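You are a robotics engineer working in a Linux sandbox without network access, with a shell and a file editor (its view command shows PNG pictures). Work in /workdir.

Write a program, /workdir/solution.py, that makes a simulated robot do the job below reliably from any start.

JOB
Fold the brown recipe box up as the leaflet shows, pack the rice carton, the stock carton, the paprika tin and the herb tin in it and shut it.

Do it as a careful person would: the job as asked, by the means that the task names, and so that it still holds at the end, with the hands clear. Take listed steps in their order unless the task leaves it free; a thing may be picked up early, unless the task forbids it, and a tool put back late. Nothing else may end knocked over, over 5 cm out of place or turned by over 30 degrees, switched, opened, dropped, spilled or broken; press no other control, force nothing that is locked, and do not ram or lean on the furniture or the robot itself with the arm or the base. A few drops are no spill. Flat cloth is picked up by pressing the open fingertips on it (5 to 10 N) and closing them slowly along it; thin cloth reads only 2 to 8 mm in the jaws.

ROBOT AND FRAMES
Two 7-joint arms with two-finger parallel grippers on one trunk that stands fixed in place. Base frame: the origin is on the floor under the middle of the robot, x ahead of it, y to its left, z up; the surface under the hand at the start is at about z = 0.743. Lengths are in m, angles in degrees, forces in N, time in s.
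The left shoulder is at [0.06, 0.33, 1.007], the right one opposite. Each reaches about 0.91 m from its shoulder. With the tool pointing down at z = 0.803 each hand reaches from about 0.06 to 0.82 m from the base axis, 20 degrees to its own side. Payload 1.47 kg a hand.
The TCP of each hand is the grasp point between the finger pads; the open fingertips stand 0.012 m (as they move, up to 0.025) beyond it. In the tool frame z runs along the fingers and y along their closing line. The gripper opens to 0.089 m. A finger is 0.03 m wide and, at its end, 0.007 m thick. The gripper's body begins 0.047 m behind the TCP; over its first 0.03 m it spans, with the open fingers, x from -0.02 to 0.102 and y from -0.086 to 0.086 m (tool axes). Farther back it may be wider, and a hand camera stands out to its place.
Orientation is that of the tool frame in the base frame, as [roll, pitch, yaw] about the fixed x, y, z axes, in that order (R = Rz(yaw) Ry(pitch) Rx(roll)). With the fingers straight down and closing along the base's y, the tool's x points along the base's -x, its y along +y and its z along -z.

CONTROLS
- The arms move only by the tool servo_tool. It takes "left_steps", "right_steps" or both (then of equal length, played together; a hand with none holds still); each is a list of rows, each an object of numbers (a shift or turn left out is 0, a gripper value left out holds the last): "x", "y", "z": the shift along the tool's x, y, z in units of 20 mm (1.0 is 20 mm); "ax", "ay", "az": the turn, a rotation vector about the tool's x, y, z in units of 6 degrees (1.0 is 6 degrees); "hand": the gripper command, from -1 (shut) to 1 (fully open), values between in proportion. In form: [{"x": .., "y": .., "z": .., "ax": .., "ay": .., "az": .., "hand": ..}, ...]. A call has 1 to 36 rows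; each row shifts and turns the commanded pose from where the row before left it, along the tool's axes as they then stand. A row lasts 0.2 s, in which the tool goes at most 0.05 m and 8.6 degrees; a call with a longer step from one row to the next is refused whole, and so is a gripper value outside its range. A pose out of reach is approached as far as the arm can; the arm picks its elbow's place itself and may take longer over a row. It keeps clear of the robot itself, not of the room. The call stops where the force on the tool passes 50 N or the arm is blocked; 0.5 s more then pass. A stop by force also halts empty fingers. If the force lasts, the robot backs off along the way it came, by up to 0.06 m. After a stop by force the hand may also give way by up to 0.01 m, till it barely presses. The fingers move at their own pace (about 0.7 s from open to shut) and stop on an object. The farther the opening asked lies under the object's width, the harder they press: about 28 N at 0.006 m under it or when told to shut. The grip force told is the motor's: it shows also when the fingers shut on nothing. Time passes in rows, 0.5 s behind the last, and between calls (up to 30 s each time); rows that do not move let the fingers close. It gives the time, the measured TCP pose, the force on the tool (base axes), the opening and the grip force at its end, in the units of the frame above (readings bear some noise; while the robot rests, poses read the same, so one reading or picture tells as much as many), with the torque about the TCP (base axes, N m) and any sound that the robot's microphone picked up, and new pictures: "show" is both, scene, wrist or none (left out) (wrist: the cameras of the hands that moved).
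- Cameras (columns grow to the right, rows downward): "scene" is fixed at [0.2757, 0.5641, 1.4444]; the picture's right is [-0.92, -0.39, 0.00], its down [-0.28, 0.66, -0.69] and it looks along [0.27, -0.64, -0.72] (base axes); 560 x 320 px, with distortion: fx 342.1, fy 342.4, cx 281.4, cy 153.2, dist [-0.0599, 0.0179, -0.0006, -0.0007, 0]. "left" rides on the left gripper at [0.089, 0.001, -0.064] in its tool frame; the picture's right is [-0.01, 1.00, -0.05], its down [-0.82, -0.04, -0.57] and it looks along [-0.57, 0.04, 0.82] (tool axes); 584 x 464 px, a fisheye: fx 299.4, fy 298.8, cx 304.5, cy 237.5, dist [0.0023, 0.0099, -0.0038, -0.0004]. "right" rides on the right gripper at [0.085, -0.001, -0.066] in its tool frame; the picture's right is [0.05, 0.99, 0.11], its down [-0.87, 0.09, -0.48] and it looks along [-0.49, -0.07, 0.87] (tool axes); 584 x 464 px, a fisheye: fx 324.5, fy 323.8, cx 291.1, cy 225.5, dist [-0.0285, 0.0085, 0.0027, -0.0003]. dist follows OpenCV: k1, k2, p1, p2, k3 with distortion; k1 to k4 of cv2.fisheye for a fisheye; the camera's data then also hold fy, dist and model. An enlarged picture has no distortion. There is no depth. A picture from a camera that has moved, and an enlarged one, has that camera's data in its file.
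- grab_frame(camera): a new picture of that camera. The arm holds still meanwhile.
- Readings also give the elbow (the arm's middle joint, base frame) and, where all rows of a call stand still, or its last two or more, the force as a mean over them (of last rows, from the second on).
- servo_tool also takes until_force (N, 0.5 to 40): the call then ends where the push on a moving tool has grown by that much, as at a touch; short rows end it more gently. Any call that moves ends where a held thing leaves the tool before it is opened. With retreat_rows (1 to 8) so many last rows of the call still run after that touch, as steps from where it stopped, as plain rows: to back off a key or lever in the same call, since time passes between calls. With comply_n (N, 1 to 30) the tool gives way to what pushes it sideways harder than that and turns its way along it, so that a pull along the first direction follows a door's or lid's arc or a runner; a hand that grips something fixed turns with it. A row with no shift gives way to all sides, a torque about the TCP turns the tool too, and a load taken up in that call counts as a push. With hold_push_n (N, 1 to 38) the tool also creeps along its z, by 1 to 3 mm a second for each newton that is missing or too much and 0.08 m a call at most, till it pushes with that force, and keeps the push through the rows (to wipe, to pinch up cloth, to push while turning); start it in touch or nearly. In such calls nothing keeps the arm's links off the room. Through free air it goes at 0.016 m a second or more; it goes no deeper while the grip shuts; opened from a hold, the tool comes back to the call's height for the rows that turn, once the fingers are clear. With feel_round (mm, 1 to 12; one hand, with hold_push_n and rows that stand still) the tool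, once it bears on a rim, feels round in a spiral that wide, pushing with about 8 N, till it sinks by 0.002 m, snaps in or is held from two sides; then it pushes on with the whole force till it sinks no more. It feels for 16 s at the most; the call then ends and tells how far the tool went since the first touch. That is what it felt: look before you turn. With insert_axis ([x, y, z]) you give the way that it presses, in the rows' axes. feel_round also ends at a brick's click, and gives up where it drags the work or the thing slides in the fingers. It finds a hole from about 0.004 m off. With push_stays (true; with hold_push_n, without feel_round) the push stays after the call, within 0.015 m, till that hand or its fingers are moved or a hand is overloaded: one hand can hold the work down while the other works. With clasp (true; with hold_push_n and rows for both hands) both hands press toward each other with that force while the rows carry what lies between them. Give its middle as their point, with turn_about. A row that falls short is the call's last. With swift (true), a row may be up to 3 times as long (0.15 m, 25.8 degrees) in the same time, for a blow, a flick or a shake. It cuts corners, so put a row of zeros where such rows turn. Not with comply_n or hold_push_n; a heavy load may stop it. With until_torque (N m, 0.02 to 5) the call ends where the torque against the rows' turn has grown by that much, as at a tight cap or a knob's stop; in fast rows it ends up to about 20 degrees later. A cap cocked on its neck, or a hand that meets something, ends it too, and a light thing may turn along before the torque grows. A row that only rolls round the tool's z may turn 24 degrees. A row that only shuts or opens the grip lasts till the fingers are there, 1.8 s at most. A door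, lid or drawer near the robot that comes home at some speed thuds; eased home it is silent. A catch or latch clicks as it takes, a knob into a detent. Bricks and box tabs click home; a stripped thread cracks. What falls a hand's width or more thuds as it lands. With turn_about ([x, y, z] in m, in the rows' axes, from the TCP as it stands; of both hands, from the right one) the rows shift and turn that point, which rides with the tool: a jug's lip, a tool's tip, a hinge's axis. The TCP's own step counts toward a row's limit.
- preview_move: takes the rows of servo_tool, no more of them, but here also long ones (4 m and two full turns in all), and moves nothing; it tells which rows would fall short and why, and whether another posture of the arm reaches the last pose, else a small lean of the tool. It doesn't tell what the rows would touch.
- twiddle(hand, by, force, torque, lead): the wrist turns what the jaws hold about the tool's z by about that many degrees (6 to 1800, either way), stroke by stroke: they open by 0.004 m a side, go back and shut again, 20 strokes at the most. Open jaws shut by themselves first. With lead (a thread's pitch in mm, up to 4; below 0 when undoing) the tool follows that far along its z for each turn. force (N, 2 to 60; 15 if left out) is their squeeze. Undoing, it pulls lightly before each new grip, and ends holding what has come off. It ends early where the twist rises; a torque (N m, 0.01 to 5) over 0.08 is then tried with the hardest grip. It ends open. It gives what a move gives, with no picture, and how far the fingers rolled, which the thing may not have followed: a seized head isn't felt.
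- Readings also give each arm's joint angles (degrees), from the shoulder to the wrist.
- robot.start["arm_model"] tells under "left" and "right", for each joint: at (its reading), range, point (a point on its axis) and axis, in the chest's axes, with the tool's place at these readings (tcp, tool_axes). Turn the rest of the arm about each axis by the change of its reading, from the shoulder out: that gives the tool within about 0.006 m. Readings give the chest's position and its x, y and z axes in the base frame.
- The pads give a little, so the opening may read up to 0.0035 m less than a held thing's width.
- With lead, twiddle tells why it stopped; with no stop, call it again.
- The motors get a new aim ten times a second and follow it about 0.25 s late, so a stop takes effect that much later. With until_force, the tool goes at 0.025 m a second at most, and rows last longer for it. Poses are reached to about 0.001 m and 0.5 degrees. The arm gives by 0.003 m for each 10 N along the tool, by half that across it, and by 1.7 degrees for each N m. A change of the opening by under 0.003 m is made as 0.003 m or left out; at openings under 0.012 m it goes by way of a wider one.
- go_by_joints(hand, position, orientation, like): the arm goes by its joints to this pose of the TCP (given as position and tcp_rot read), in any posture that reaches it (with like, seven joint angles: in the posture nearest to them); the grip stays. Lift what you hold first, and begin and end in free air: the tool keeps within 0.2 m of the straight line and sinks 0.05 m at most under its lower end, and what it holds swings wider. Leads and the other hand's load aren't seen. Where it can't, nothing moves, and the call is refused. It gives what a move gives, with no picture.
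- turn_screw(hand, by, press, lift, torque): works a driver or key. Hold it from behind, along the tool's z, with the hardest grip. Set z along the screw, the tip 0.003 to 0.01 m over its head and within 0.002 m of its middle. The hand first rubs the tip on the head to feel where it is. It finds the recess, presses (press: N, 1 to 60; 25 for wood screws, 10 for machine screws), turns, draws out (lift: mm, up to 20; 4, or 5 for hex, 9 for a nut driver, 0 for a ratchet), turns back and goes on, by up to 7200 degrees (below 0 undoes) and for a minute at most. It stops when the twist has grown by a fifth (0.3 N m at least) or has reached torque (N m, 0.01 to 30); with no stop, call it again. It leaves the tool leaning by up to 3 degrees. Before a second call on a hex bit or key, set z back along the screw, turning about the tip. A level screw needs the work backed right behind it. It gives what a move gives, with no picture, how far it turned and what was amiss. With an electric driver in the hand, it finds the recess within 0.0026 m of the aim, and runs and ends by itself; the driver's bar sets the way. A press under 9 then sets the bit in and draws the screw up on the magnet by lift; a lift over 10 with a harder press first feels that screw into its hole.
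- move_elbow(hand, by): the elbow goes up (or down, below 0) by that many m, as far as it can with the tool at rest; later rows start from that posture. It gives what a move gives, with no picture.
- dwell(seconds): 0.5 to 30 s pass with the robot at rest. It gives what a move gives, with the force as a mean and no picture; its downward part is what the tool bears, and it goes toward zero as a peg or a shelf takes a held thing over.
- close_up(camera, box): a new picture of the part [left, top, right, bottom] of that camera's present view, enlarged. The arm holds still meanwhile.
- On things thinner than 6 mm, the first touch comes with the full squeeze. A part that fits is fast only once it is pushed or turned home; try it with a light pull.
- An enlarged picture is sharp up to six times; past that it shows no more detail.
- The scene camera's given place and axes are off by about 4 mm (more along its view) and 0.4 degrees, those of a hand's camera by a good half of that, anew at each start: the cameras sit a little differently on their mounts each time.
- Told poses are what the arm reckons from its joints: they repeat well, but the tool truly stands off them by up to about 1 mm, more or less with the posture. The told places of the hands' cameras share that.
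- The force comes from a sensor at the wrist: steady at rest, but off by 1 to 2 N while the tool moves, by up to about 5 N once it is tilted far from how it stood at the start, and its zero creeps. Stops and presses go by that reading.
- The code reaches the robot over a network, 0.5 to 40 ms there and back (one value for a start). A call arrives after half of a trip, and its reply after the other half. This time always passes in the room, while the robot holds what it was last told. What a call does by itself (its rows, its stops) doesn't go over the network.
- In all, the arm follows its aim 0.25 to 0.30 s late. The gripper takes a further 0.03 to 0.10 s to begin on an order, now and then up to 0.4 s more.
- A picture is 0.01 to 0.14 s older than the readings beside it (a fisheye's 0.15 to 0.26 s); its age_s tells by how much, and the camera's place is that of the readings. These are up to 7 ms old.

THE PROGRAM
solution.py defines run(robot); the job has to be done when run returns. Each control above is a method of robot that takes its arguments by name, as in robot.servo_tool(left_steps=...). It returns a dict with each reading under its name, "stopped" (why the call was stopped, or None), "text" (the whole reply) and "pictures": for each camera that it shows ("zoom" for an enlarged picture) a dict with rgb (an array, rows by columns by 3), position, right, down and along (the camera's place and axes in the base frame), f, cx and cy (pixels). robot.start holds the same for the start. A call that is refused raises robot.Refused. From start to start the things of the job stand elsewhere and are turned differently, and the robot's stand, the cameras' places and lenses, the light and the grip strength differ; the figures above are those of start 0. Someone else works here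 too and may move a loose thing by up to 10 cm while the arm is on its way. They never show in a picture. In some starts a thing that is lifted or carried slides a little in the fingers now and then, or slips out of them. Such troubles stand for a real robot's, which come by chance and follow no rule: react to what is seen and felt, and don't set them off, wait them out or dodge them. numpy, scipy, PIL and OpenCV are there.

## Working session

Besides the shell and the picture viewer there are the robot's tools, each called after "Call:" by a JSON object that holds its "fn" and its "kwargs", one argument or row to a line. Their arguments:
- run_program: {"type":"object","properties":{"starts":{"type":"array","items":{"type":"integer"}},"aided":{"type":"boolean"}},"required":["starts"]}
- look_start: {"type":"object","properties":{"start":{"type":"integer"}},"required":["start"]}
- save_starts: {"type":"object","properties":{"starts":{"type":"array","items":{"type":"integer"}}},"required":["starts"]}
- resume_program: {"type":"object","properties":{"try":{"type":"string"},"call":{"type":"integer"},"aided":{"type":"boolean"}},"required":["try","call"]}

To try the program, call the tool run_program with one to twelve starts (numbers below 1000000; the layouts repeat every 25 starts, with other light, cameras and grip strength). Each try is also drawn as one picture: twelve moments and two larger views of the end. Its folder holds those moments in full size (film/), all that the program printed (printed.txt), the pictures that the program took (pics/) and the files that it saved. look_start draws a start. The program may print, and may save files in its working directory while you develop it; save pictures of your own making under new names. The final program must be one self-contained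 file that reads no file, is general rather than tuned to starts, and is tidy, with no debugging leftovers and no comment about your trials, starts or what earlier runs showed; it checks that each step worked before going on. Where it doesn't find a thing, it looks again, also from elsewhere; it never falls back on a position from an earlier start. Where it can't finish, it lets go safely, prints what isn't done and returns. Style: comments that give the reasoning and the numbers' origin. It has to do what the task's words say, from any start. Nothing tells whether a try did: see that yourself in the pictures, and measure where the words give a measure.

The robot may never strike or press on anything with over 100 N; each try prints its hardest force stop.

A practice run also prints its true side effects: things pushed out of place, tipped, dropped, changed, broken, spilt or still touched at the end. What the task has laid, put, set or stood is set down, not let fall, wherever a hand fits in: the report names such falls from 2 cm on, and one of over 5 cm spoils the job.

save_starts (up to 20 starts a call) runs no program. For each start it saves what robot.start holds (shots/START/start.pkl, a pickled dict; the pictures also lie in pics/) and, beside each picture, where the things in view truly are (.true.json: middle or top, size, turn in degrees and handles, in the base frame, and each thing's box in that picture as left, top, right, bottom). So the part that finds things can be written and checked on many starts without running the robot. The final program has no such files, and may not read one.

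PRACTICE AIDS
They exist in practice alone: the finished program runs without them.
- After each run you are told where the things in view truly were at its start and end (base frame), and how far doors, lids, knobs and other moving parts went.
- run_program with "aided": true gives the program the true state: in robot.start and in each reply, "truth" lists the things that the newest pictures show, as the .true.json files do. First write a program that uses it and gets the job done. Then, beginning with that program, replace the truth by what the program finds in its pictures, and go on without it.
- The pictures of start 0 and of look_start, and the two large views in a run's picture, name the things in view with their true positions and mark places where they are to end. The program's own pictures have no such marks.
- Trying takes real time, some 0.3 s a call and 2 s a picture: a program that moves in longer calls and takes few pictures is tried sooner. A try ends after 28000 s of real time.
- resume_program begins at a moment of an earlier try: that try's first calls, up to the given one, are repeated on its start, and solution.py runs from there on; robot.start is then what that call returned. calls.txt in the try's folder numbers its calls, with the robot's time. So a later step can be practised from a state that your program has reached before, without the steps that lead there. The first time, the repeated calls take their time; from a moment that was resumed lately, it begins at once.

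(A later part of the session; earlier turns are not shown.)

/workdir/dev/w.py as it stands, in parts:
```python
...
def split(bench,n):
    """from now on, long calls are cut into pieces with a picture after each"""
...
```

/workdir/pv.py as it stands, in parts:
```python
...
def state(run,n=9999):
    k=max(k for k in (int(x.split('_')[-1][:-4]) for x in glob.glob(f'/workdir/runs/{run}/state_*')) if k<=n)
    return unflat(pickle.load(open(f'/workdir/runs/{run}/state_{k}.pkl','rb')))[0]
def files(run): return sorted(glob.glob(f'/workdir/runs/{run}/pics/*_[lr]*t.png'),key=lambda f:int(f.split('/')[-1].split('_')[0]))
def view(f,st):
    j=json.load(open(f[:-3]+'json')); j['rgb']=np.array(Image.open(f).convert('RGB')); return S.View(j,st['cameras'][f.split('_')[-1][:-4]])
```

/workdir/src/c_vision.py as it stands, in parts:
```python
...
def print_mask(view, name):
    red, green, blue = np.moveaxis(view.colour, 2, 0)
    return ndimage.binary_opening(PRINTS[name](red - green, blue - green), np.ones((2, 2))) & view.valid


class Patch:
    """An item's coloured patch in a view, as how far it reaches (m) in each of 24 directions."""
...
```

Call:
{"fn": "resume_program", "kwargs": {
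  "try": "051_start201",
  "call": 333,
  "aided": true
}}

```text
start 201: the program ran to its end; ended at 754 s after 27 calls; force stops 0; side effects: none; picture: runs/054_start201/film.png
truly, at the start (base frame, m): brown recipe box middle [0.49, 0.045, 0.736], turned -77.0 degrees; rice carton middle [0.471, -0.263, 0.751], turned -81.0 degrees; brown recipe box inside top [0.495, 0.046, 0.738], turned -77.0 degrees; stock carton middle [0.515, 0.347, 0.747], turned -89.0 degrees; paprika tin middle [0.616, -0.232, 0.749], turned -88.0 degrees; herb tin middle [0.69, 0.31, 0.749], turned -93.0 degrees; brown recipe box left outer wall middle [0.46, 0.182, 0.736], turned to 0.0 degrees (shut 90.0, open 0.0); brown recipe box left wall top middle [0.452, 0.217, 0.736], turned to 0.0 degrees (shut 90.0, open 0.0); brown recipe box left front ear middle [0.359, 0.157, 0.736], turned to -0.0 degrees (shut 90.0, open 0.0); brown recipe box left inner wall middle [0.444, 0.251, 0.736], turned to 0.0 degrees (shut 90.0, open 0.0); brown recipe box right front ear middle [0.42, -0.111, 0.736], turned to -0.0 degrees (shut 90.0, open 0.0); brown recipe box left back ear middle [0.561, 0.202, 0.736], turned to 0.0 degrees (shut 90.0, open 0.0); brown recipe box right inner wall middle [0.537, -0.16, 0.736], turned to 0.0 degrees (shut 90.0, open 0.0); brown recipe box right wall top middle [0.529, -0.126, 0.736], turned to 0.0 degrees (shut 90.0, open 0.0); brown recipe box right outer wall middle [0.521, -0.092, 0.736], turned to 0.0 degrees (shut 90.0, open 0.0); brown recipe box front wall middle [0.389, 0.023, 0.736], turned to 0.0 degrees (shut 90.0, open 0.0)
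truly, at the end (base frame, m): brown recipe box left wall top middle [0.503, 0.14, 0.8], turned to 93.2 degrees (shut 90.0, open 0.0); brown recipe box right wall top middle [0.491, -0.07, 0.8], turned to 92.3 degrees (shut 90.0, open 0.0); brown recipe box left lid wing middle [0.503, 0.13, 0.774], turned to 95.2 degrees (shut 90.0, open 0.0); brown recipe box right lid wing middle [0.492, -0.06, 0.774], turned to 95.2 degrees (shut 90.0, open 0.0); brown recipe box left outer wall middle [0.503, 0.143, 0.769], turned to 89.6 degrees (shut 90.0, open 0.0); brown recipe box left inner wall middle [0.503, 0.136, 0.768], turned to 86.1 degrees (shut 90.0, open 0.0); brown recipe box right outer wall middle [0.491, -0.073, 0.769], turned to 89.6 degrees (shut 90.0, open 0.0); brown recipe box right inner wall middle [0.491, -0.066, 0.769], turned to 87.0 degrees (shut 90.0, open 0.0); brown recipe box lid middle [0.498, 0.035, 0.798], turned to 91.5 degrees (shut 90.0, open 0.0); brown recipe box front wall middle [0.424, 0.039, 0.768], turned to 89.3 degrees (shut 90.0, open 0.0); brown recipe box tuck flap middle [0.428, 0.039, 0.767], turned to 88.1 degrees (shut 90.0, open 0.0); brown recipe box back wall middle [0.57, 0.031, 0.769], turned to 90.4 degrees (shut 90.0, open 0.0)
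truly, parts that move: brown recipe box left outer wall turns from 90 (shut) to 0 (open) degrees: 0 at the start, 0 to 89.6 on the way, 89.6 at the end; brown recipe box left wall top turns from 90 (shut) to 0 (open) degrees: 0 at the start, 0 to 93.3 on the way, 93.2 at the end; brown recipe box left front ear turns from 90 (shut) to 0 (open) degrees: -0 at the start, -0 to -0 on the way, -0 at the end; brown recipe box left inner wall turns from 90 (shut) to 0 (open) degrees: 0 at the start, 0 to 86.1 on the way, 86.1 at the end; brown recipe box right front ear turns from 90 (shut) to 0 (open) degrees: -0 at the start, -0 to -0 on the way, -0 at the end; brown recipe box left back ear turns from 90 (shut) to 0 (open) degrees: 0 at the start, 0 to 0 on the way, 0 at the end; brown recipe box right inner wall turns from 90 (shut) to 0 (open) degrees: 0 at the start, 0 to 87 on the way, 87 at the end; brown recipe box right wall top turns from 90 (shut) to 0 (open) degrees: 0 at the start, 0 to 92.4 on the way, 92.3 at the end
True
{'lid': 91, 'tuck': 88}
The box is folded, packed and shut.
```

```bash
cd /workdir && ls runs | tail -8 && cat pv.py && cat ib.py && cat sm.py && ls runs/053_start200/pics && cat runs/053_start200/dev.txt | cut -c1-220 | head -40
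```

```text
051_start203
051_start204
051_start206
051_start222
051_start223
052_start201
053_start200
054_start201
"""helpers: saved pictures as Views, saved states"""
import glob,json,pickle,numpy as np,rep
from PIL import Image
S=rep.load('a_base','b_box','c_vision','d_bench','e_goods','f_fold')
def unflat(x):
    if type(x) in(list,tuple): return type(x)(map(unflat,x))
    if type(x) is dict:
        d={k:unflat(v) for k,v in x.items()}
        if '__c' not in d: return d
        c=getattr(S,d.pop('__c')); o=c.__new__(c); vars(o).update(d); return o
    return x
def state(run,n=9999):
    k=max(k for k in (int(x.split('_')[-1][:-4]) for x in glob.glob(f'/workdir/runs/{run}/state_*')) if k<=n)
    return unflat(pickle.load(open(f'/workdir/runs/{run}/state_{k}.pkl','rb')))[0]
def files(run): return sorted(glob.glob(f'/workdir/runs/{run}/pics/*_[lr]*t.png'),key=lambda f:int(f.split('/')[-1].split('_')[0]))
def view(f,st):
    j=json.load(open(f[:-3]+'json')); j['rgb']=np.array(Image.open(f).convert('RGB')); return S.View(j,st['cameras'][f.split('_')[-1][:-4]])
"""ib.py run [call]: true places of the goods in the true box frame (mm): u range, v range"""
import sys,numpy as np,lp
S=lp.S
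def truth(run,n=9999):
    T={}
    for i,k,kw,r in lp.log(run):
        if i<=n and k=='grab_frame':
            for t in r.get('truth') or []: T[t['name']]=dict(t,call=i)
    return T
def show(run,n=9999):
    T=truth(run,n); B=lp.box(run,n); b=T['brown recipe box']; A=S.turn(S.UP,b['yaw'])
    print(run,n,'inner u ±%.1f v ±%.1f H %.1f'%(B.length*500-8.5,B.width*500-1.5,B.height*1000),'call',b['call'])
    for k in ('stock carton','paprika tin','herb tin','rice carton'):
        t=T[k]; p=(np.array(t['centre'])-b['centre'])@A*1000; s=np.array(t['size'])*1000; a=S.wrap(t['yaw']-b['yaw'],180)
        e=s[:2]/2 if 'tin' in k else np.abs(S.turn(S.UP,a)[:2,:2])@s[:2]/2
        print(f"  {k[:7]} u {p[0]-e[0]:.1f}..{p[0]+e[0]:.1f} v {p[1]-e[1]:.1f}..{p[1]+e[1]:.1f} h {s[2]:.0f}",'' if 'tin' in k else f'yaw {a:.0f}',t.get('tilt') or '',t['call'])
if __name__=='__main__': show(sys.argv[1],*map(int,sys.argv[2:]))
"""sm.py prefix: one-line story per try + unexplained moves of goods"""
import sys,glob,re,numpy as np,lp
AB=dict(lay_out='|L',raise_walls='|W',fold_ears='|E',fold_sides='|S',pack='|P',fold_wings='|G',shut_lid='|Z',slide='sl',raise_back_wall='bw',raise_front_wall='fw',hold_front_wall='h',fold_ear='e',nudge_back_wall='n',clamp_ears='c',stand_side_up='up',roll_side_in='ro',seat_tabs='t',pack_item='/',pick='p',carry='y',shove='v',set_aside='AS',fold_wing='w',tuck_in='tk',stand_clear='CLEAR',set_down='d')
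for d in sorted(glob.glob(f'runs/{sys.argv[1]}*')):
    L=open(d+'/dev.txt').read().split('\n'); s=' '.join(AB.get(m[1],m[1]) for l in L if (m:=re.search(r'\] > (\w+)',l)))
    s=s.replace('h e e h e e','').replace('n c up ro up ro t t','').replace('p y y d','k').replace('p y d','k').replace('bw fw','').replace('w w','').replace(' ','')
    r=d[5:]; last={}; ev=[]; used=set()
    for n,k,kw,x in lp.log(r):
        h=str(x.get('heard',''))
        if h.replace('click','').strip(', '): ev.append(f'{n}:{h}')
        if x.get('stopped') and 'until_force' not in kw and 'left the tool' not in x['stopped']: ev.append(f"{n}:{x['stopped'].split(':')[-1][:28]}")
        for t in (x.get('truth') or []) if k=='grab_frame' else []:
            if t['name'].endswith(('tin','carton','recipe box')):
                c=np.array(t['centre']); o=last.get(t['name'])
                if o is not None and abs(c[2]-o[2])<.02 and t['name'] not in used and np.linalg.norm(c-o)>0.008: ev.append(f"{n}:{t['name'][:5]} moved {np.linalg.norm(c-o)*1000:.0f}")
                last[t['name']]=c; used.discard(t['name'])
        for nm,c in last.items():
            if any(h+'_position' in x and np.linalg.norm((x[h+'_position']-c)*(1,1,2 if 'box' in nm else 1))<(0.25 if 'box' in nm else 0.06) for h in('left','right')): used.add(nm)
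    print(r[9:],L[-2].split(']')[0][1:],s,ev or '',open(d+'/printed.txt').read().strip()[-700:].split('. Not done')[0].replace('The box is folded, packed and shut.','OK'))
367_left.json
367_left.png
371_left.json
371_left.png
379_left.json
379_left.png
388_left.json
388_left.png
397_left.json
397_left.png
398_scene.json
398_scene.png
[325 641s]   fit 1 0.71 at [486.1 -45. ] -2.9 err (array([ 5.1, -1. ]), 0.1, 0) back=89(+2) front=89(-4) lt=93(-3) rfe=90(+0) ri=92(-2) rlw=9 ro=90(+0) rt=87(+3)
[325 641s]   item stock carton None err None
[325 641s]   item paprika tin None err None
[325 641s]   item herb tin None err None
[325 641s]   item rice carton None err None
[333 650s]   fit 1 0.70 at [487.4 -46.8] -3.0 err (array([ 6.4, -2.8]), -0.0, 0) back=89(+1) front=89(-4) lt=93(-3) rfe=90(+0) ri=92(-2) rlw=9 ro=90(+0) rt=87(+3)
[333 650s]   item stock carton None err None
[333 650s]   item paprika tin None err None
[333 650s]   item herb tin None err None
[333 650s]   item rice carton None err None
[341 660s]   fit 1 0.71 at [486.5 -44.9] -3.0 err (array([4.5, 0.1]), 0.0, 0) back=89(+1) front=89(-4) lt=93(-3) rfe=90(+0) ri=92(-2) rlw=9 ro=90(+0) rt=87(+3)
[341 660s]   item stock carton None err None
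[341 660s]   item paprika tin None err None
[341 660s]   item herb tin None err None
[341 660s]   item rice carton None err None
[350 670s]   fit 1 0.72 at [485.8 -48.5] -3.1 err (array([ 3.8, -2.5]), -0.1, 0) back=89(+1) front=89(-4) lt=93(-3) rfe=90(+0) ri=92(-2) rlw=9 ro=90(+0) rt=87(+3)
[350 670s]   item stock carton (array([492. ,  10.2]), array([72.2, 46.4, 28.1])) err (array([-1. , -3.8]), 1, array([1.2, 5.4, 2.1]))
[350 670s]   item paprika tin None err None
[350 670s]   item herb tin None err None
[350 670s]   item rice carton None err None
[351 670s] end {'lid': -1, 'tuck': 0, 'front': 89, 'right top': 87, 'right lid wing': 9, 'left top': 93, 'right inner': 92, 'back': 89, 'right front ear': 90, 'right outer': 90}
```

```bash
cd /workdir && cat lp.py | head -30; cat rep.py; python ib.py 053_start200 325; python ib.py 053_start200 350; python - <<'E'
import cv2,numpy as np
a=cv2.imread('runs/053_start200/pics/371_left.png'); b=cv2.imread('runs/053_start200/pics/397_left.png')
cv2.imwrite('v/a.png',cv2.resize(np.hstack([a[40:400,100:520],b[40:400,100:520]]),None,fx=1.7,fy=1.7,interpolation=cv2.INTER_CUBIC))
E
```

```text
"""lp.py run a b [hands]: tips in the box frame (u right, v back, up), opening, force"""
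import pickle,sys,glob,rep,numpy as np
S=rep.load('a_base','b_box'); np.set_printoptions(precision=1,suppress=True,linewidth=250)
def log(run):
    f=open(f'/workdir/runs/{run}/log.pkl','rb'); L=[]
    while 1:
        try: L.append(pickle.load(f))
        except EOFError: return L
def box(run,n):
    k=max(k for k in (int(x.split('_')[-1][:-4]) for x in glob.glob(f'/workdir/runs/{run}/state_*')) if k<=n)
    b=pickle.load(open(f'/workdir/runs/{run}/state_{k}.pkl','rb'))[0]['box']; return S.Box(b['origin'],b['heading'],b['size'],b['folds'])
if __name__=='__main__':
    run,a,b=sys.argv[1],int(sys.argv[2]),int(sys.argv[3]); H=[h for h in S.HANDS if len(sys.argv)<5 or h[0] in sys.argv[4]]; B=box(run,b); print(np.array(B.size)*1000,B.origin*1000,round(B.heading,1))
    c=lambda v,f='%.0f':' '.join(f%x for x in v)
    for n,k,kw,r in log(run):
        if a<=n<=b and 'left_position' in r:
            s=f"{n} {r['time_s']:.0f}s {len(kw.get('left_steps',()))}r"
            for h in H:
                p=S.Pose(r[h+'_position'],S.Rotation.from_euler('xyz',r[h+'_tcp_rot'],degrees=True).as_matrix(),r[h+'_width'])
                s+=f" |{h[0].upper()} {c((p.tip-B.origin)@B.axes*1000,'%.1f')} w{p.opening*1000:.1f} g{r[h+'_grasp_force']:.0f} F {c(np.array(r[h+'_force'])@B.axes,'%.1f')}"
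                if len(sys.argv)>4 and 'j' in sys.argv[4]: s+=' J '+c(r[h+'_joint angles'])
            print(s,r.get('heard',''),(r['stopped'] or '')[:40])
"""my own rough physics stand-in of box + hands, for clearance checks (dev only)"""
import mujoco, numpy as np, cv2, types
from scipy.spatial.transform import Rotation as Rot
from scipy.spatial import ConvexHull
import os; JOINTS=os.environ.get('Q')
def load(*parts):
    m=types.ModuleType('S'); src=''.join(open(f'/workdir/src/{p}.py').read() for p in parts)
    open('/tmp/S.py','w').write(src); exec(compile(src,'/tmp/S.py','exec'),m.__dict__); return m
def bx(x,y,z): return [(a,b,c) for a in x for b in y for c in z]
def ring(rx,ry,z,x0=0,n=12,p=1): return [(x0+rx*np.sign(np.cos(t))*abs(np.cos(t))**p,ry*np.sign(np.sin(t))*abs(np.sin(t))**p,z) for t in np.arange(n)*2*np.pi/n]
BODY={'body':ring(25,52,-48,3,16,.5)+ring(32,52,-100,1,16,.6)+ring(38,47,-152,0,16,.8),'wrist':ring(40,40,-152)+ring(42,42,-290),'plug':bx((-9,9),(-54,0),(-176,-158)),
 'mic':bx((-57,-30),(-20,20),(-121,-84)),'cam':[(x,y,z) for y in(-15,15) for x,z in((74,-78),(100,-58),(114,-84),(90,-102))],'rod':bx((34,38),(-5,5),(-130,-118))+bx((82,86),(-5,5),(-98,-86))}
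def FING(s): return {'pad':bx((-15.5,15.5),(0,s*6.5),(-41,0))+bx((-8.5,8.5),(s*13,),(-41,-9)),
   'link':bx((-14,14),(s*2,s*15),(-50,-41))+bx((-9,9),(s*22,s*32),(-67,-57))}
def KN(s): return bx((-6.5,6.5),(s*28,s*52),(-75,-62))
class Fake:
    class Refused(Exception): pass
    def __init__(s,S,box,edge=None,items=(),frac=0.53,strength=1.0,mu_f=0.8,mu_c=0.4,folded=False,seed=0,heading=0,y=0):
        ty=y
        s.S=S; s.size=box.size; s.z=box.origin[2]; s.frac=frac; s.rng=np.random.default_rng(seed)
        P=S.cut_pattern(*box.size); s.P=P; meshes=[]; s.verts={}
        def geom(name,v,extra):
            v=np.array(v,float); s.verts[name]=v
            meshes.append(f'<mesh name="{name}" vertex="{" ".join("%.5f"%x for x in v.ravel())}"/>'); return f'<geom name="{name}" type="mesh" mesh="{name}" {extra}/>'
        s.clen={}
        def body(n):
            par,c,w,o=P[n]; o=np.array(o)
            on=o[np.abs((o-c)@w)<1e-6]; s.clen[n]=np.linalg.norm(on[0]-on[-1]) if par else 0
            q=Rot.from_matrix(box.axes).as_quat(scalar_first=True)
            x=f'<body name="{n}"'+(f' pos="{box.origin[0]} {box.origin[1]} {s.z+0.0015}" quat="{q[0]} {q[1]} {q[2]} {q[3]}"><joint type="free" armature="0.00002"/>' if par is None else
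              f'><joint name="{n}" pos="{c[0]} {c[1]} 0" axis="{w[1]} {-w[0]} 0" armature="0.00004" damping="{0.02*s.clen[n]}" stiffness="1" frictionloss="{0.1*s.clen[n]*strength}" range="-170 175"/>')
            x+=geom(n,[(u,v,z) for u,v in o for z in(-.0014,.0014)],f'density="150" friction="{mu_c}" contype="1" conaffinity="15"')
            return x+''.join(body(k) for k in P if P[k][0]==n)+'</body>'
        xml=body('floor'); eq=''; act=''
        for i,h in enumerate(S.HANDS):
            y=0.2-0.4*i; at=f'friction="{mu_f}" contype="{2<<i}" conaffinity="{9+(4>>i)}" density="0"'
            xml+=f'<body name="m{h}" mocap="true" pos="0.44 {y} 1.03" quat="0 0 1 0"/><body name="{h}" gravcomp="1" pos="0.44 {y} 1.03" quat="0 0 1 0"><freejoint/><inertial pos="0 0 0" mass="1" diaginertia=".01 .01 .01"/>'
            for k,v in BODY.items(): xml+=geom(f'{h[0].upper()}.{k}',np.array(v)/1000,at)
            for sg in(-1,1):
                for k,G in(('f',FING(sg)),('k',{'kn':KN(sg)})):
                    xml+=f'<body gravcomp="1"><inertial pos="0 0 0" mass=".05" diaginertia=".0001 .0001 .0001"/><joint name="{h}{k}y{sg}" type="slide" axis="0 {sg} 0" armature=".3" damping="60"/><joint name="{h}{k}z{sg}" type="slide" axis="0 0 1" armature=".3" damping="100"/>'
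                    xml+=''.join(geom(f'{h[0].upper()}.{n}{"-+"[sg>0]}',np.array(v)/1000,at) for n,v in G.items())+'</body>'
                    act+=f'<position name="{h}{k}y{sg}" joint="{h}{k}y{sg}" kp="20000" forcerange="-24 24"/><position name="{h}{k}z{sg}" joint="{h}{k}z{sg}" kp="40000"/>'
            xml+='</body>'
            eq+=f'<weld body1="m{h}" body2="{h}" solref="-1050 -70" solimp=".5 .5 .001"/><joint joint1="{h}fy1" joint2="{h}fy-1" solref=".003 1"/>'
            eq+=''.join(f'<joint name="{h} {k}" joint1="{h} {k}" polycoef="1.5708 0 0 0 0" active="false" solref=".004 1" solimp=".99 .99 .001"/>' for k in('outer','top','inner'))
        for n,p,sz,m in items: xml+=f'<body name="{n}" pos="{p[0]} {p[1]} {p[2]}"><freejoint/>'+geom(n,ring(sz[0]/2,sz[0]/2,-sz[2]/2,n=36)+ring(sz[0]/2,sz[0]/2,sz[2]/2,n=36) if 'tin' in n else bx(*[(-a/2,a/2) for a in sz]),f'mass="{m}" friction=".4" contype="1" conaffinity="15"')+'</body>'
        edge=box.origin[0]-box.width/2-0.03 if edge is None else edge; s.edge=edge
        s.m=m=mujoco.MjModel.from_xml_string(f'<mujoco><option timestep="0.001" integrator="implicitfast" cone="elliptic" impratio="10"/><default><geom solref=".003 1" solimp=".97 .995 .0005"/></default><asset>{"".join(meshes)}</asset><worldbody><geom name="table" type="box" size=".4 .5 .02" pos="{edge+.4*S.cos(heading)} {ty+.4*S.sin(heading)} {s.z-.02}" euler="0 0 {heading}" friction=".35" contype="8" conaffinity="7"/><geom name="plate" type="box" size=".15 .46 .05" pos=".01 0 .70" contype="8" conaffinity="7"/>{xml}</worldbody><equality>{eq}</equality><actuator>{act}</actuator></mujoco>')
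        s.d=d=mujoco.MjData(m); s.names=[n for n in P if n!='floor']; s.j=np.array([m.joint(n).id for n in s.names]); s.q=m.jnt_qposadr[s.j]
        s.My=np.array([s.clen[n] for n in s.names])*1.05*strength; s.peak=np.zeros(len(s.j)); s.rest=np.zeros(len(s.j))
        s.cmd={h:(d.mocap_pos[i].copy(),np.diag([-1.,1,-1])) for i,h in enumerate(S.HANDS)}; s.w={h:.089 for h in S.HANDS}; s.wa=dict(s.w)
        s.locked={h:False for h in S.HANDS}; s.sound=''
        if folded:
            for i,n in enumerate(s.names):
                if n in('front','back') or n.split()[-1] in('ear','outer','top','inner'):
                    d.qpos[s.q[i]]=np.pi/2; s.peak[i]=np.radians(130 if n in('front','back') else 160 if 'ear' in n else 90); s.rest[i]=s.peak[i]*.52
        s.hg={h:[g for g in range(m.ngeom) if m.geom(g).name[:2]==h[0].upper()+'.'] for h in S.HANDS}
        s.og=[g for g in range(m.ngeom) if m.geom(g).name[1]!='.']; s.gn=[m.geom(g).name for g in range(m.ngeom)]
        s.ai={h:[(m.actuator(f'{h}{k}y{sg}').id,m.actuator(f'{h}{k}z{sg}').id,k) for sg in(-1,1) for k in 'fk'] for h in S.HANDS}
        s.fq={h:m.joint(h+'fy1').qposadr[0] for h in S.HANDS}
        s.near={}; s.touch={}; s.frames=[]; s.calls=0; import kin; s.arm={h:kin.Arm(h) for h in S.HANDS}
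        for h in S.HANDS: s.arm[h].go(*s.cmd[h],n=10)
        for i in range(50): s.tick()
        s.start=s.reply()
    def tick(s):
        m,d=s.m,s.d; a=d.qpos[s.q]; e=np.radians(12)
        s.peak=np.maximum(s.peak,abs(a)); span=np.maximum(e,s.peak*(1.04-s.frac))
        s.rest=np.clip(s.rest,a-span,a+span); s.rest+=np.where(s.peak>2*e,np.maximum(0,a*(s.frac+.09)-s.rest),0)*.01/20
        m.jnt_stiffness[s.j]=s.My/span; m.qpos_spring[s.q]=s.rest
        for h in s.w:
            s.wa[h]+=np.clip(s.w[h]-s.wa[h],-.0013,.0013); w=min(.089,max(0,2*d.qpos[s.fq[h]]))
            for iy,iz,k in s.ai[h]:
                d.ctrl[iy]=s.wa[h]/2-(.001 if s.w[h]<1e-4 else 0) if k=='f' else .032*np.sin(w/.089*1.3)/np.sin(1.3); d.ctrl[iz]=s.S.tip_reach(w) if k=='f' else .0242-.02*(w/.089)**1.5
            if not s.locked[h]:
                o,t,i=(np.degrees(a[s.names.index(f'{h} {k}')]) for k in('outer','top','inner'))
                if t+i>177 and abs(o-90)<8:
                    s.locked[h]=True; s.sound='click'
                    for k in('outer','top','inner'): d.eq_active[m.equality(f'{h} {k}').id]=1
        mujoco.mj_step(m,d,10)
    def forces(s):
        F={h:np.zeros(3) for h in s.w}; f=np.zeros(6); pair={}
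        for i,c in enumerate(s.d.contact):
            for k,sg in((0,-1),(1,1)):
                n=s.gn[c.geom[k]]
                if n[1]=='.':
                    mujoco.mj_contactForce(s.m,s.d,i,f); F['left' if n[0]=='L' else 'right']+=sg*c.frame.reshape(3,3).T@f[:3]
                    key=(n.rstrip('+-'),s.gn[c.geom[1-k]].rstrip('+-')); pair[key]=pair.get(key,0)+f[0]
        for k,v in pair.items(): s.touch[k]=max(s.touch.get(k,0),v)
        return F
    def watch(s):
        m,d=s.m,s.d; s.forces()
        for h,(p,R) in s.cmd.items():
            sg=-s.S.SIDE[h]; q=p-.2468*R[:,2]-[.06,.33*sg,1.007]; al=q@R[:,2]; k=(h,'REACH')
            s.near[k]=min(s.near.get(k,1),.637-np.hypot(al,np.linalg.norm(q-al*R[:,2])-.076))
            a=s.arm[h]; q0=a.q.copy(); a.go(p,R,n=2); mg=np.degrees(np.minimum(a.q-a.lim[:,0],a.lim[:,1]-a.q))
            for i in range(7): k=(h,f'J.{i+1}'); s.near[k]=min(s.near.get(k,1),mg[i]/1000)
            k=(h,'J.rate'); s.near[k]=min(s.near.get(k,1),(45-np.degrees(abs(a.q-q0).max()))/1000)
            P=a.fk(a.q)[2]; k=(h,'J.base'); s.near[k]=min(s.near.get(k,1),min(np.hypot(*(x[:2]-P[0][:2])) for x in (P[5],P[6],p-.15*R[:,2]))-.12)
        for A,B in((s.hg['left'],s.hg['right']+s.og),(s.hg['right'],s.og)):
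            for a in A:
                for b in B:
                    if 'pad' in s.gn[a] and s.gn[b][1]!='.': continue
                    if np.linalg.norm(d.geom_xpos[a]-d.geom_xpos[b])>m.geom_rbound[a]+m.geom_rbound[b]+.03: continue
                    x=mujoco.mj_geomDistance(m,d,a,b,.03,None); k=(s.gn[a].rstrip('+-'),s.gn[b].rstrip('+-'))
                    if x!=0: s.near[k]=min(s.near.get(k,1),x)
    def reply(s,stopped=None):
        r={'stopped':stopped,'text':'','time_s':s.d.time}; F=s.forces()
        if s.sound: r['heard']=s.sound; s.sound=''
        for h in s.w:
            b=s.d.body(h); r[h+'_position']=b.xpos.copy(); r[h+'_tcp_rot']=Rot.from_matrix(b.xmat.reshape(3,3)).as_euler('xyz',degrees=True)
            r[h+'_joint angles']=np.degrees(s.arm[h].q); r[h+'_force']=F[h]+s.rng.normal(0,.1,3); r[h+'_width']=max(0,2*s.d.qpos[s.fq[h]]); r[h+'_grasp_force']=25*(r[h+'_width']>s.w[h]+.001)
        return r
    def servo_tool(s,left_steps,right_steps,until_force=None,show=None):
        s.calls+=1; F0=s.forces()
        for rows in zip(left_steps,right_steps):
            leg=[]
            for h,r in zip(s.w,rows):
                p,R=s.cmd[h]; dp=R@[r['x'],r['y'],r['z']]*.02; w=np.radians([r['ax'],r['ay'],r['az']])*6
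                assert np.linalg.norm(dp)<.0501 and np.linalg.norm(w)<np.radians(8.61)
                s.w[h]=(r['hand']+1)/2*.089; s.cmd[h]=p+dp,R@Rot.from_rotvec(w).as_matrix(); leg.append((p,R,dp,w))
            n=20 if not until_force else max(20,int(max(np.linalg.norm(l[2]) for l in leg)/.00025))
            if all(np.linalg.norm(l[2])+np.linalg.norm(l[3])<1e-6 for l in leg): n=max(n,int(max(abs(s.w[h]-s.wa[h]) for h in s.w)/.0013))
            T=np.arange(1,n+1)/n; Q=[(Rot.from_matrix(R)*Rot.from_rotvec(T[:,None]*w)).as_quat(scalar_first=True) for p,R,dp,w in leg]
            for k in range(n):
                for i,(p,R,dp,w) in enumerate(leg): s.d.mocap_pos[i]=p+dp*T[k]; s.d.mocap_quat[i]=Q[i][k]
                s.tick()
                if until_force and any(np.linalg.norm(f-F0[h])>until_force for h,f in s.forces().items()):
                    for i,h in enumerate(s.w): b=s.d.body(h); s.cmd[h]=b.xpos.copy(),b.xmat.reshape(3,3).copy(); s.d.mocap_pos[i]=b.xpos
                    for k in range(25): s.tick()
                    return s.reply('touch')
            s.watch()
        for k in range(25): s.tick()
        return s.reply()
    def go_by_joints(s,hand,position,orientation,like):
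        a=s.arm[hand]; q0=a.q.copy(); a.q=np.radians(like); R=Rot.from_euler('xyz',orientation,degrees=True).as_matrix(); q1=a.go(np.array(position),R,n=10).copy(); i=list(s.w).index(hand)
        for t in np.linspace(0,1,150):
            p,X,_,_=a.fk(q0+t*(q1-q0)); s.d.mocap_pos[i]=p; s.d.mocap_quat[i]=Rot.from_matrix(X).as_quat(scalar_first=True); s.tick()
        s.cmd[hand]=np.array(position),R
        for k in range(25): s.tick()
        return s.reply()
    def move_elbow(s,hand,by):
        a=s.arm[hand]; p,R,_,_=a.fk(a.q); j7=a.q[6]; a.q=np.radians([20,-15,-5,130,-2,62,0]); a.q[6]=j7; a.go(p,R,n=10); print('  elbow',hand); return s.reply()
    def truth(s):
        b=s.d.body('floor'); R=b.xmat.reshape(3,3)
        return s.S.Box([*b.xpos[:2],s.z],np.degrees(np.arctan2(R[1,1],R[0,1])),s.size,dict(zip(s.names,np.degrees(s.d.qpos[s.q]))))
    def report(s,tag,lim=0.008):
        t=s.truth(); sh=lambda n:''.join(w[0] for w in n.split()) if ' ' in n else n
        print(f'[{tag}] t={s.d.time:.0f}',(t.origin[:2]*1000).round(1),'%.1f'%t.heading,'tilt%.0f'%np.degrees(np.arccos(min(1,s.d.body('floor').xmat[8]))),' '.join(f'{sh(k)}={v:.0f}' for k,v in t.folds.items() if abs(v)>1.5))
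        print('    touch',' '.join(f'{a}/{sh(b)}:{v:.1f}' for (a,b),v in s.touch.items() if v>.05),'| near',' '.join(f'{a}/{sh(b)}:{v*1000:.0f}' for (a,b),v in s.near.items() if v<(lim*2.5 if b[1]=='.' else lim)))
        if JOINTS: print('    q',*[np.degrees(s.arm[h].q).round().astype(int) for h in s.w])
        s.near={}; s.touch={}; s.snap(tag)
    def snap(s,tag=''):
        m,d=s.m,s.d; c=s.d.body('floor').xpos+[0,0,.09]; ims=[]
        for az,el in((180,20),(100,10),(180,89)):
            e=np.array([np.cos(np.radians(az))*np.cos(np.radians(el)),np.sin(np.radians(az))*np.cos(np.radians(el)),np.sin(np.radians(el))]); r=np.cross([0,0,1],e); r/=np.linalg.norm(r); M=np.array([r,np.cross(r,e),e])
            im=np.full((260,330,3),255,np.uint8); zb=np.full(im.shape[:2],-9.); yy,xx=np.mgrid[:260,:330]
            for g in range(2,m.ngeom):
                i=m.geom_dataid[g]; V=m.mesh_vert[m.mesh_vertadr[i]:][:m.mesh_vertnum[i]]@d.geom_xmat[g].reshape(3,3).T+d.geom_xpos[g]; V=(V-c)@M.T*750+[165,130,0]
                col=np.array({'L.':(230,150,150),'R.':(150,220,150)}.get(s.gn[g][:2],(110,170,220))); H=ConvexHull(V)
                for f,q in zip(H.simplices,H.equations):
                    if q[2]<.02: continue
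                    k=np.zeros(zb.shape,np.uint8); cv2.fillConvexPoly(k,V[f,:2].round().astype(np.int32),1); k=np.nonzero(k)
                    z=np.clip(-(q[0]*k[1]+q[1]*k[0]+q[3])/q[2],V[f,2].min(),V[f,2].max())/1000; ok=z>zb[k]; k=(k[0][ok],k[1][ok]); zb[k]=z[ok]; im[k]=col*(.6+.4*(q[:3]@[.4,-.6,.69]))
            ims.append(im)
        im=np.hstack(ims); cv2.putText(im,tag,(3,14),0,.5,(0,0,0)); s.frames.append(im)
    def film(s,f='/workdir/v/r.png',sel=None):
        F=s.frames if sel is None else [s.frames[i] for i in sel]
        F=F+[F[0]*0+255]*(len(F)%2); cv2.imwrite(f,np.vstack([np.hstack(F[i:i+2]) for i in range(0,len(F),2)]))Traceback (most recent call last):
  File "/workdir/ib.py", line 17, in <module>
    if __name__=='__main__': show(sys.argv[1],*map(int,sys.argv[2:]))
                             ~~~~^^^^^^^^^^^^^^^^^^^^^^^^^^^^^^^^^^^^
  File "/workdir/ib.py", line 11, in show
    T=truth(run,n); B=lp.box(run,n); b=T['brown recipe box']; A=S.turn(S.UP,b['yaw'])
                      ~~~~~~^^^^^^^
  File "/workdir/lp.py", line 10, in box
    k=max(k for k in (int(x.split('_')[-1][:-4]) for x in glob.glob(f'/workdir/runs/{run}/state_*')) if k<=n)
ValueError: max() iterable argument is empty
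Traceback (most recent call last):
  File "/workdir/ib.py", line 17, in <module>
    if __name__=='__main__': show(sys.argv[1],*map(int,sys.argv[2:]))
                             ~~~~^^^^^^^^^^^^^^^^^^^^^^^^^^^^^^^^^^^^
  File "/workdir/ib.py", line 11, in show
    T=truth(run,n); B=lp.box(run,n); b=T['brown recipe box']; A=S.turn(S.UP,b['yaw'])
                      ~~~~~~^^^^^^^
  File "/workdir/lp.py", line 10, in box
    k=max(k for k in (int(x.split('_')[-1][:-4]) for x in glob.glob(f'/workdir/runs/{run}/state_*')) if k<=n)
ValueError: max() iterable argument is empty
```

View /workdir/v/a.png

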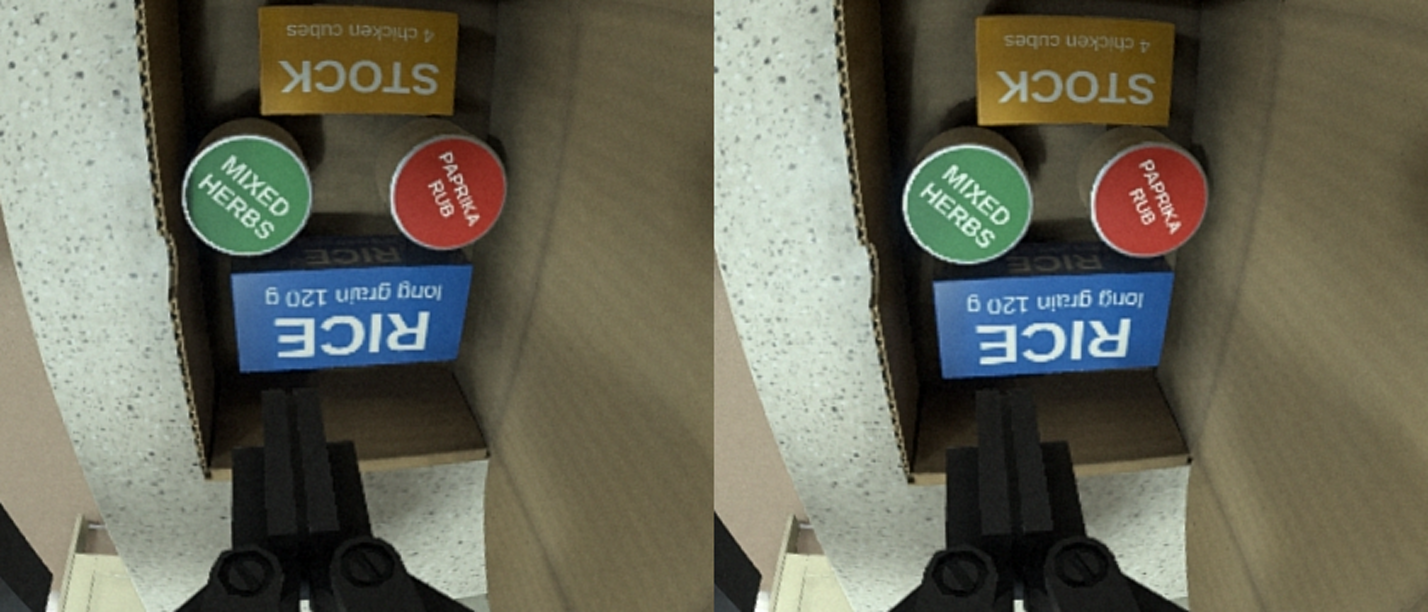

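```bash
cd /workdir; for r in runs/051_*; do echo $r; grep ' item ' $r/dev.txt | awk '{print}' | sed -E 's/\(array\(\[[^]]*\]\), array\(\[[^]]*\]\)\) err/ /; s/array//g; s/ item / /; s/ +/ /g; s/carton|tin//' | head -4 | tr '\n' ';' | cut -c1-260; echo; done
python - <<'E'
import pv,numpy as np
S=pv.S
st=pv.state('051_start200')
v=pv.view('runs/053_start200/pics/371_left.png',st)
for n,it in st['items'].items():
    p=S.Patch(v,it); print(n,p.in_view.sum(),it.size)
E
```

```text
runs/051_start200
[17 30s] rice  (([-0.9, -0.5]), 0, ([0.7, 0.6, 1.3]));[17 30s] stock  (([-0.1, -1.3]), 0, ([ 0.9, -1.8, 1.6]));[17 30s] paprika  (([-0.6, -0.3]), 0, ([-0.5, -0.5, 1.7]));[17 30s] herb  (([-0.4, -0. ]), 0, ([1.3, 1.3, 0.9]));

runs/051_start201
[17 31s] rice  (([ 0.3, -0.9]), 0, ([0.4, 0.2, 3. ]));[17 31s] stock  (([1. , 0.6]), 0, ([ 1.3, -1.8, 1.1]));[17 31s] paprika  (([ 0.5, -0.6]), 0, ([-0. , -0. , 0.5]));[17 31s] herb  (([ 0.5, -1.5]), 0, ([0.4, 0.4, 1.4]));

runs/051_start202
[17 33s] rice  (([-0.2, 1.6]), 0, ([ 1.1, -0.4, 3.8]));[17 33s] stock  (([2.4, 1.3]), 1, ([0.2, 2.5, 1. ]));[17 33s] paprika  (([-1. , 2.1]), 0, ([0. , 0. , 1.5]));[17 33s] herb  (([1.1, 1.9]), 0, ([-0.3, -0.3, -0.1]));

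runs/051_start203
[17 30s] rice  (([1., 1.]), 0, ([0.8, 0.6, 1.1]));[17 30s] stock  (([ 1.4, -2.2]), 0, ([ 1.2, -2.1, 2.6]));[17 30s] paprika  (([-0.5, -2.2]), 0, ([-0.4, -0.4, 1.1]));[17 30s] herb  (([ 2. , -0.8]), 0, ([0.2, 0.2, 0.5]));

runs/051_start204
[17 32s] rice  (([0.9, 2.1]), 0, ([1.5, 1.6, 1.3]));[17 32s] stock  (([ 0.4, -1. ]), -1, ([-0.2, -1.8, 4.5]));[17 32s] paprika  (([1.9, 0.4]), 0, ([-0.2, -0.2, 0.6]));[17 32s] herb  (([ 0.9, -1.2]), 0, ([-0.2, -0.2, 1. ]));

runs/051_start206
[17 30s] rice  (([ 1.3, -0. ]), 0, ([2. , 1.3, 0.8]));[17 30s] stock  (([1., 1.]), -1, ([0.8, 0.3, 3. ]));[17 30s] paprika  (([-0.3, -0.6]), 0, ([-0.7, -0.7, 0.9]));[17 30s] herb  (([-0.5, -1.6]), 0, ([ 1.1, 1.1, -0.8]));

runs/051_start222
[17 30s] rice  (([0.4, 0. ]), -1, ([1. , 0.4, 3.3]));[17 30s] stock  (([-0. , 1.2]), 0, ([ 1.4, -1.3, 0.6]));[17 30s] paprika  (([0.3, 1. ]), 0, ([-0.2, -0.2, 0.5]));[17 30s] herb  (([-0. , -0.1]), 0, ([-1., -1., -0.]));

runs/051_start223
[17 29s] rice  (([-0.1, 0.8]), 0, ([0.7, 1.4, 1.3]));[17 29s] stock  (([-0.1, -0.3]), 0, ([-2.1, -4.1, 5.2]));[17 29s] paprika  (([ 0.1, -0.2]), 0, ([0.5, 0.5, 1.2]));[17 29s] herb  (([ 0. , -0.5]), 0, ([1.4, 1.4, 1.2]));

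rice carton 1 [0.10047674 0.05088213 0.03296513]
stock carton 7 [0.07189834 0.04012269 0.02770641]
paprika tin 11 [0.04821805 0.04821805 0.03260316]
herb tin 6 [0.05085547 0.05085547 0.02466262]
```

```bash
cd /workdir && grep -n 'herb' runs/051_start200/dev.txt | sed -E 's/array//g; s/ +/ /g' | cut -c1-200; echo; for r in runs/051_*; do grep -A2 '> pick' $r/dev.txt | grep ' item ' | sed -E 's/\(array\(\[[^]]*\]\), array\(\[[^]]*\]\)\) err/ /; s/array//g; s/ item / /; s/ +/ /g; s/carton|tin//; s/[][(),]//g; s/ [0-9]+s//' | tr '\n' ';' | cut -c1-520; echo; done
```

```text
6:[17 30s] item herb tin (([ 655.6, -356. ]), ([50.3, 50.3, 31.9])) err (([-0.4, -0. ]), 0, ([1.3, 1.3, 0.9]))
82:[270 545s] > pack_item herb tin
83:[271 547s] > pick herb tin
84:[273 551s] item herb tin (([ 655.6, -355.5]), ([48.7, 48.7, 31.6])) err (([-0.4, 0.5]), 0, ([-0.3, -0.3, 0.6]))
85:[279 558s] > pick herb tin
86:[281 559s] item herb tin None err None
87:[281 559s] item herb tin (([ 571.6, -323.7]), ([50.8, 50.8, 24.7])) err (([-0.4, -2.7]), 0, ([ 1.8, 1.8, -6.3]))
88:[282 561s] > pick herb tin
89:[284 562s] item herb tin (([ 576.9, -326.3]), ([50.9, 50.9, 24.7])) err (([ 4.9, -5.3]), 0, ([ 1.9, 1.9, -6.3]))
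94:[294 582s] > shove right herb tin 0.014766110651540786
98:[300 590s] item herb tin (([445.6, -26.7]), ([49.8, 49.8, 24.5])) err (([3.6, 4.3]), 0, ([ 0.8, 0.8, -6.5]))
113:[321 631s] item herb tin None err None

21 rice  -0.1 -1.7 0 0.4 0.4 0.9;31 stock  -2.2 -2.1 0  0.7 -1.  1.6;42 paprika  -0.6 0.5 0 -0.7 -0.7 1.6;236 stock  -1.5 -1.3 0  0.9 -0.9 1.7;255 paprika  -0.1 0.4 0 -0.8 -0.8 1.6;273 herb  -0.4 0.5 0 -0.3 -0.3 0.6;281 herb  None err None;281 herb  -0.4 -2.7 0  1.8 1.8 -6.3;284 herb   4.9 -5.3 0  1.9 1.9 -6.3;303 rice  -1.4 -0.6 0 0.6 0.7 1.1;310 rice  -2.  -1.3 0 0.5 0.9 1. ;

20 rice   1.3 -0.9 0 0.  0.3 2.7;30 stock   4.1 -2.4 8  0.4 -4.2 -0.5;212 stock  10.4 -1.1 1 -18.6 -1.9 0.1;232 paprika  0.7 0.2 0 -0.5 -0.5 0.3;251 herb   0.1 -0.3 0 -0.4 -0.4 1.2;269 rice  0.1 0.5 0 0.4 0.5 3.1;

21 rice  0.7 1.2 0  0.6 -0.1 3.3;31 paprika  0.2 1.4 0 -0.3 -0.3 1.4;228 stock   1.4 -0.  0 -0.  1.6 0.8;249 paprika  0.2 1.9 0 -0.6 -0.6 1.3;268 herb  0.4 0.3 0 -0.9 -0.9 -0.3;286 rice  -0.3 -0.4 0  0.8 -0.1 3.6;

20 rice   2.  -0.6 -1 1.  1.6 1.4;30 paprika   0.3 -0.6 0 -0.3 -0.3 1.2;232 stock   1.5 -1.4 0 1.7 0.3 3. ;255 paprika   0.3 -1.6 0 -0.2 -0.2 1.2;276 herb  -1.4 -1.7 0 -0.5 -0.5 0.3;296 rice   1.4 -0.9 0 0.9 1.2 1.3;

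20 stock  1.2 0.2 -1 -0.1 -0.1 4.7;30 herb  -0.2 0.3 0 -0.2 -0.2 1. ;225 stock  0.1 2.1 -1 -0.1 0.5 4.7;241 paprika  -0.9 -0.4 0 -0.8 -0.8 0.5;260 herb   0.7 -0.4 0 -0.6 -0.6 0.9;280 rice  -0.2 1.  0 1.4 1.8 1.3;

20 paprika   0.5 -0.1 0 -0.6 -0.6 0.9;230 stock   0.9 -0.7 -1  0.2 -0.  2.4;254 paprika   0.4 -1.4 0 -0.5 -0.5 0.9;273 herb   1.7 -1.3 0  0.6 0.6 -0.9;294 rice  -1.1 0.2 0 1.7 1.3 0.4;

20 herb  -0.1 -0.6 0 -1.3 -1.3 -0.1;217 stock  -0.  -0.7 0  1.7 -0.5 0.9;240 paprika  0.3 0.7 0 -1.  -1.  0.2;260 herb   0.4 -0.5 0 -1.4 -1.4 -0.1;281 rice   0.4 -0.3 0 0.8 0.9 3.1;

20 rice  -0.2 -0.6 0 0.9 1.7 1.5;31 stock   3.2 -1.7 3 -2.3 -3.4 4.9;224 stock  1.8 1.2 0 -2.  -0.9 5.3;231 stock  None err None;231 stock  None err None;250 stock  0.6 1.3 0 -1.3 0.5 3.5;269 paprika  -0.8 0.6 0 -0.1 -0.1 1.1;288 herb  -0.2 -0.7 0 0.2 0.2 1. ;307 rice  -0.6 -0.4 0 0.7 1.6 1.3;314 rice  None err None;314 rice  None err None;333 rice  0.3 0.7 0 1.6 1.5 0.9;
```

```bash
cd /workdir && cat > /tmp/picks.py <<'E'
import pv,lp,numpy as np,cv2,glob,re
S=pv.S
def grabs(run):
    "call number -> file"
    g=[(n,kw['camera'],r) for n,k,kw,r in lp.log(run) if k=='grab_frame' and kw['camera']!='scene']
    F=[f for f in pv.files(run) if not f.split('/')[-1].startswith('000')]
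    assert len(F)==len(g),(len(F),len(g))
    return {n:(f,r) for (n,c,r),f in zip(g,F)}
E
cp /tmp/picks.py gr.py; python - <<'E'
import pv,gr,numpy as np,cv2
S=pv.S; ims=[]
for run,n in (('051_start201',30),('051_start201',212),('051_start223',31),('051_start223',231)):
    st=pv.state(run); f,r=gr.grabs(run)[n]; v=pv.view(f,st)
    m=S.print_mask(v,'stock carton'); im=v.rgb[...,::-1].astype(np.uint8).copy()
    cv2.drawContours(im,cv2.findContours(m.astype(np.uint8),cv2.RETR_LIST,cv2.CHAIN_APPROX_NONE)[0],-1,(255,0,255),1)
    ims.append(im[:400,90:510])
cv2.imwrite('v/a.png',np.hstack(ims))
E
```

```text
(no output)
```

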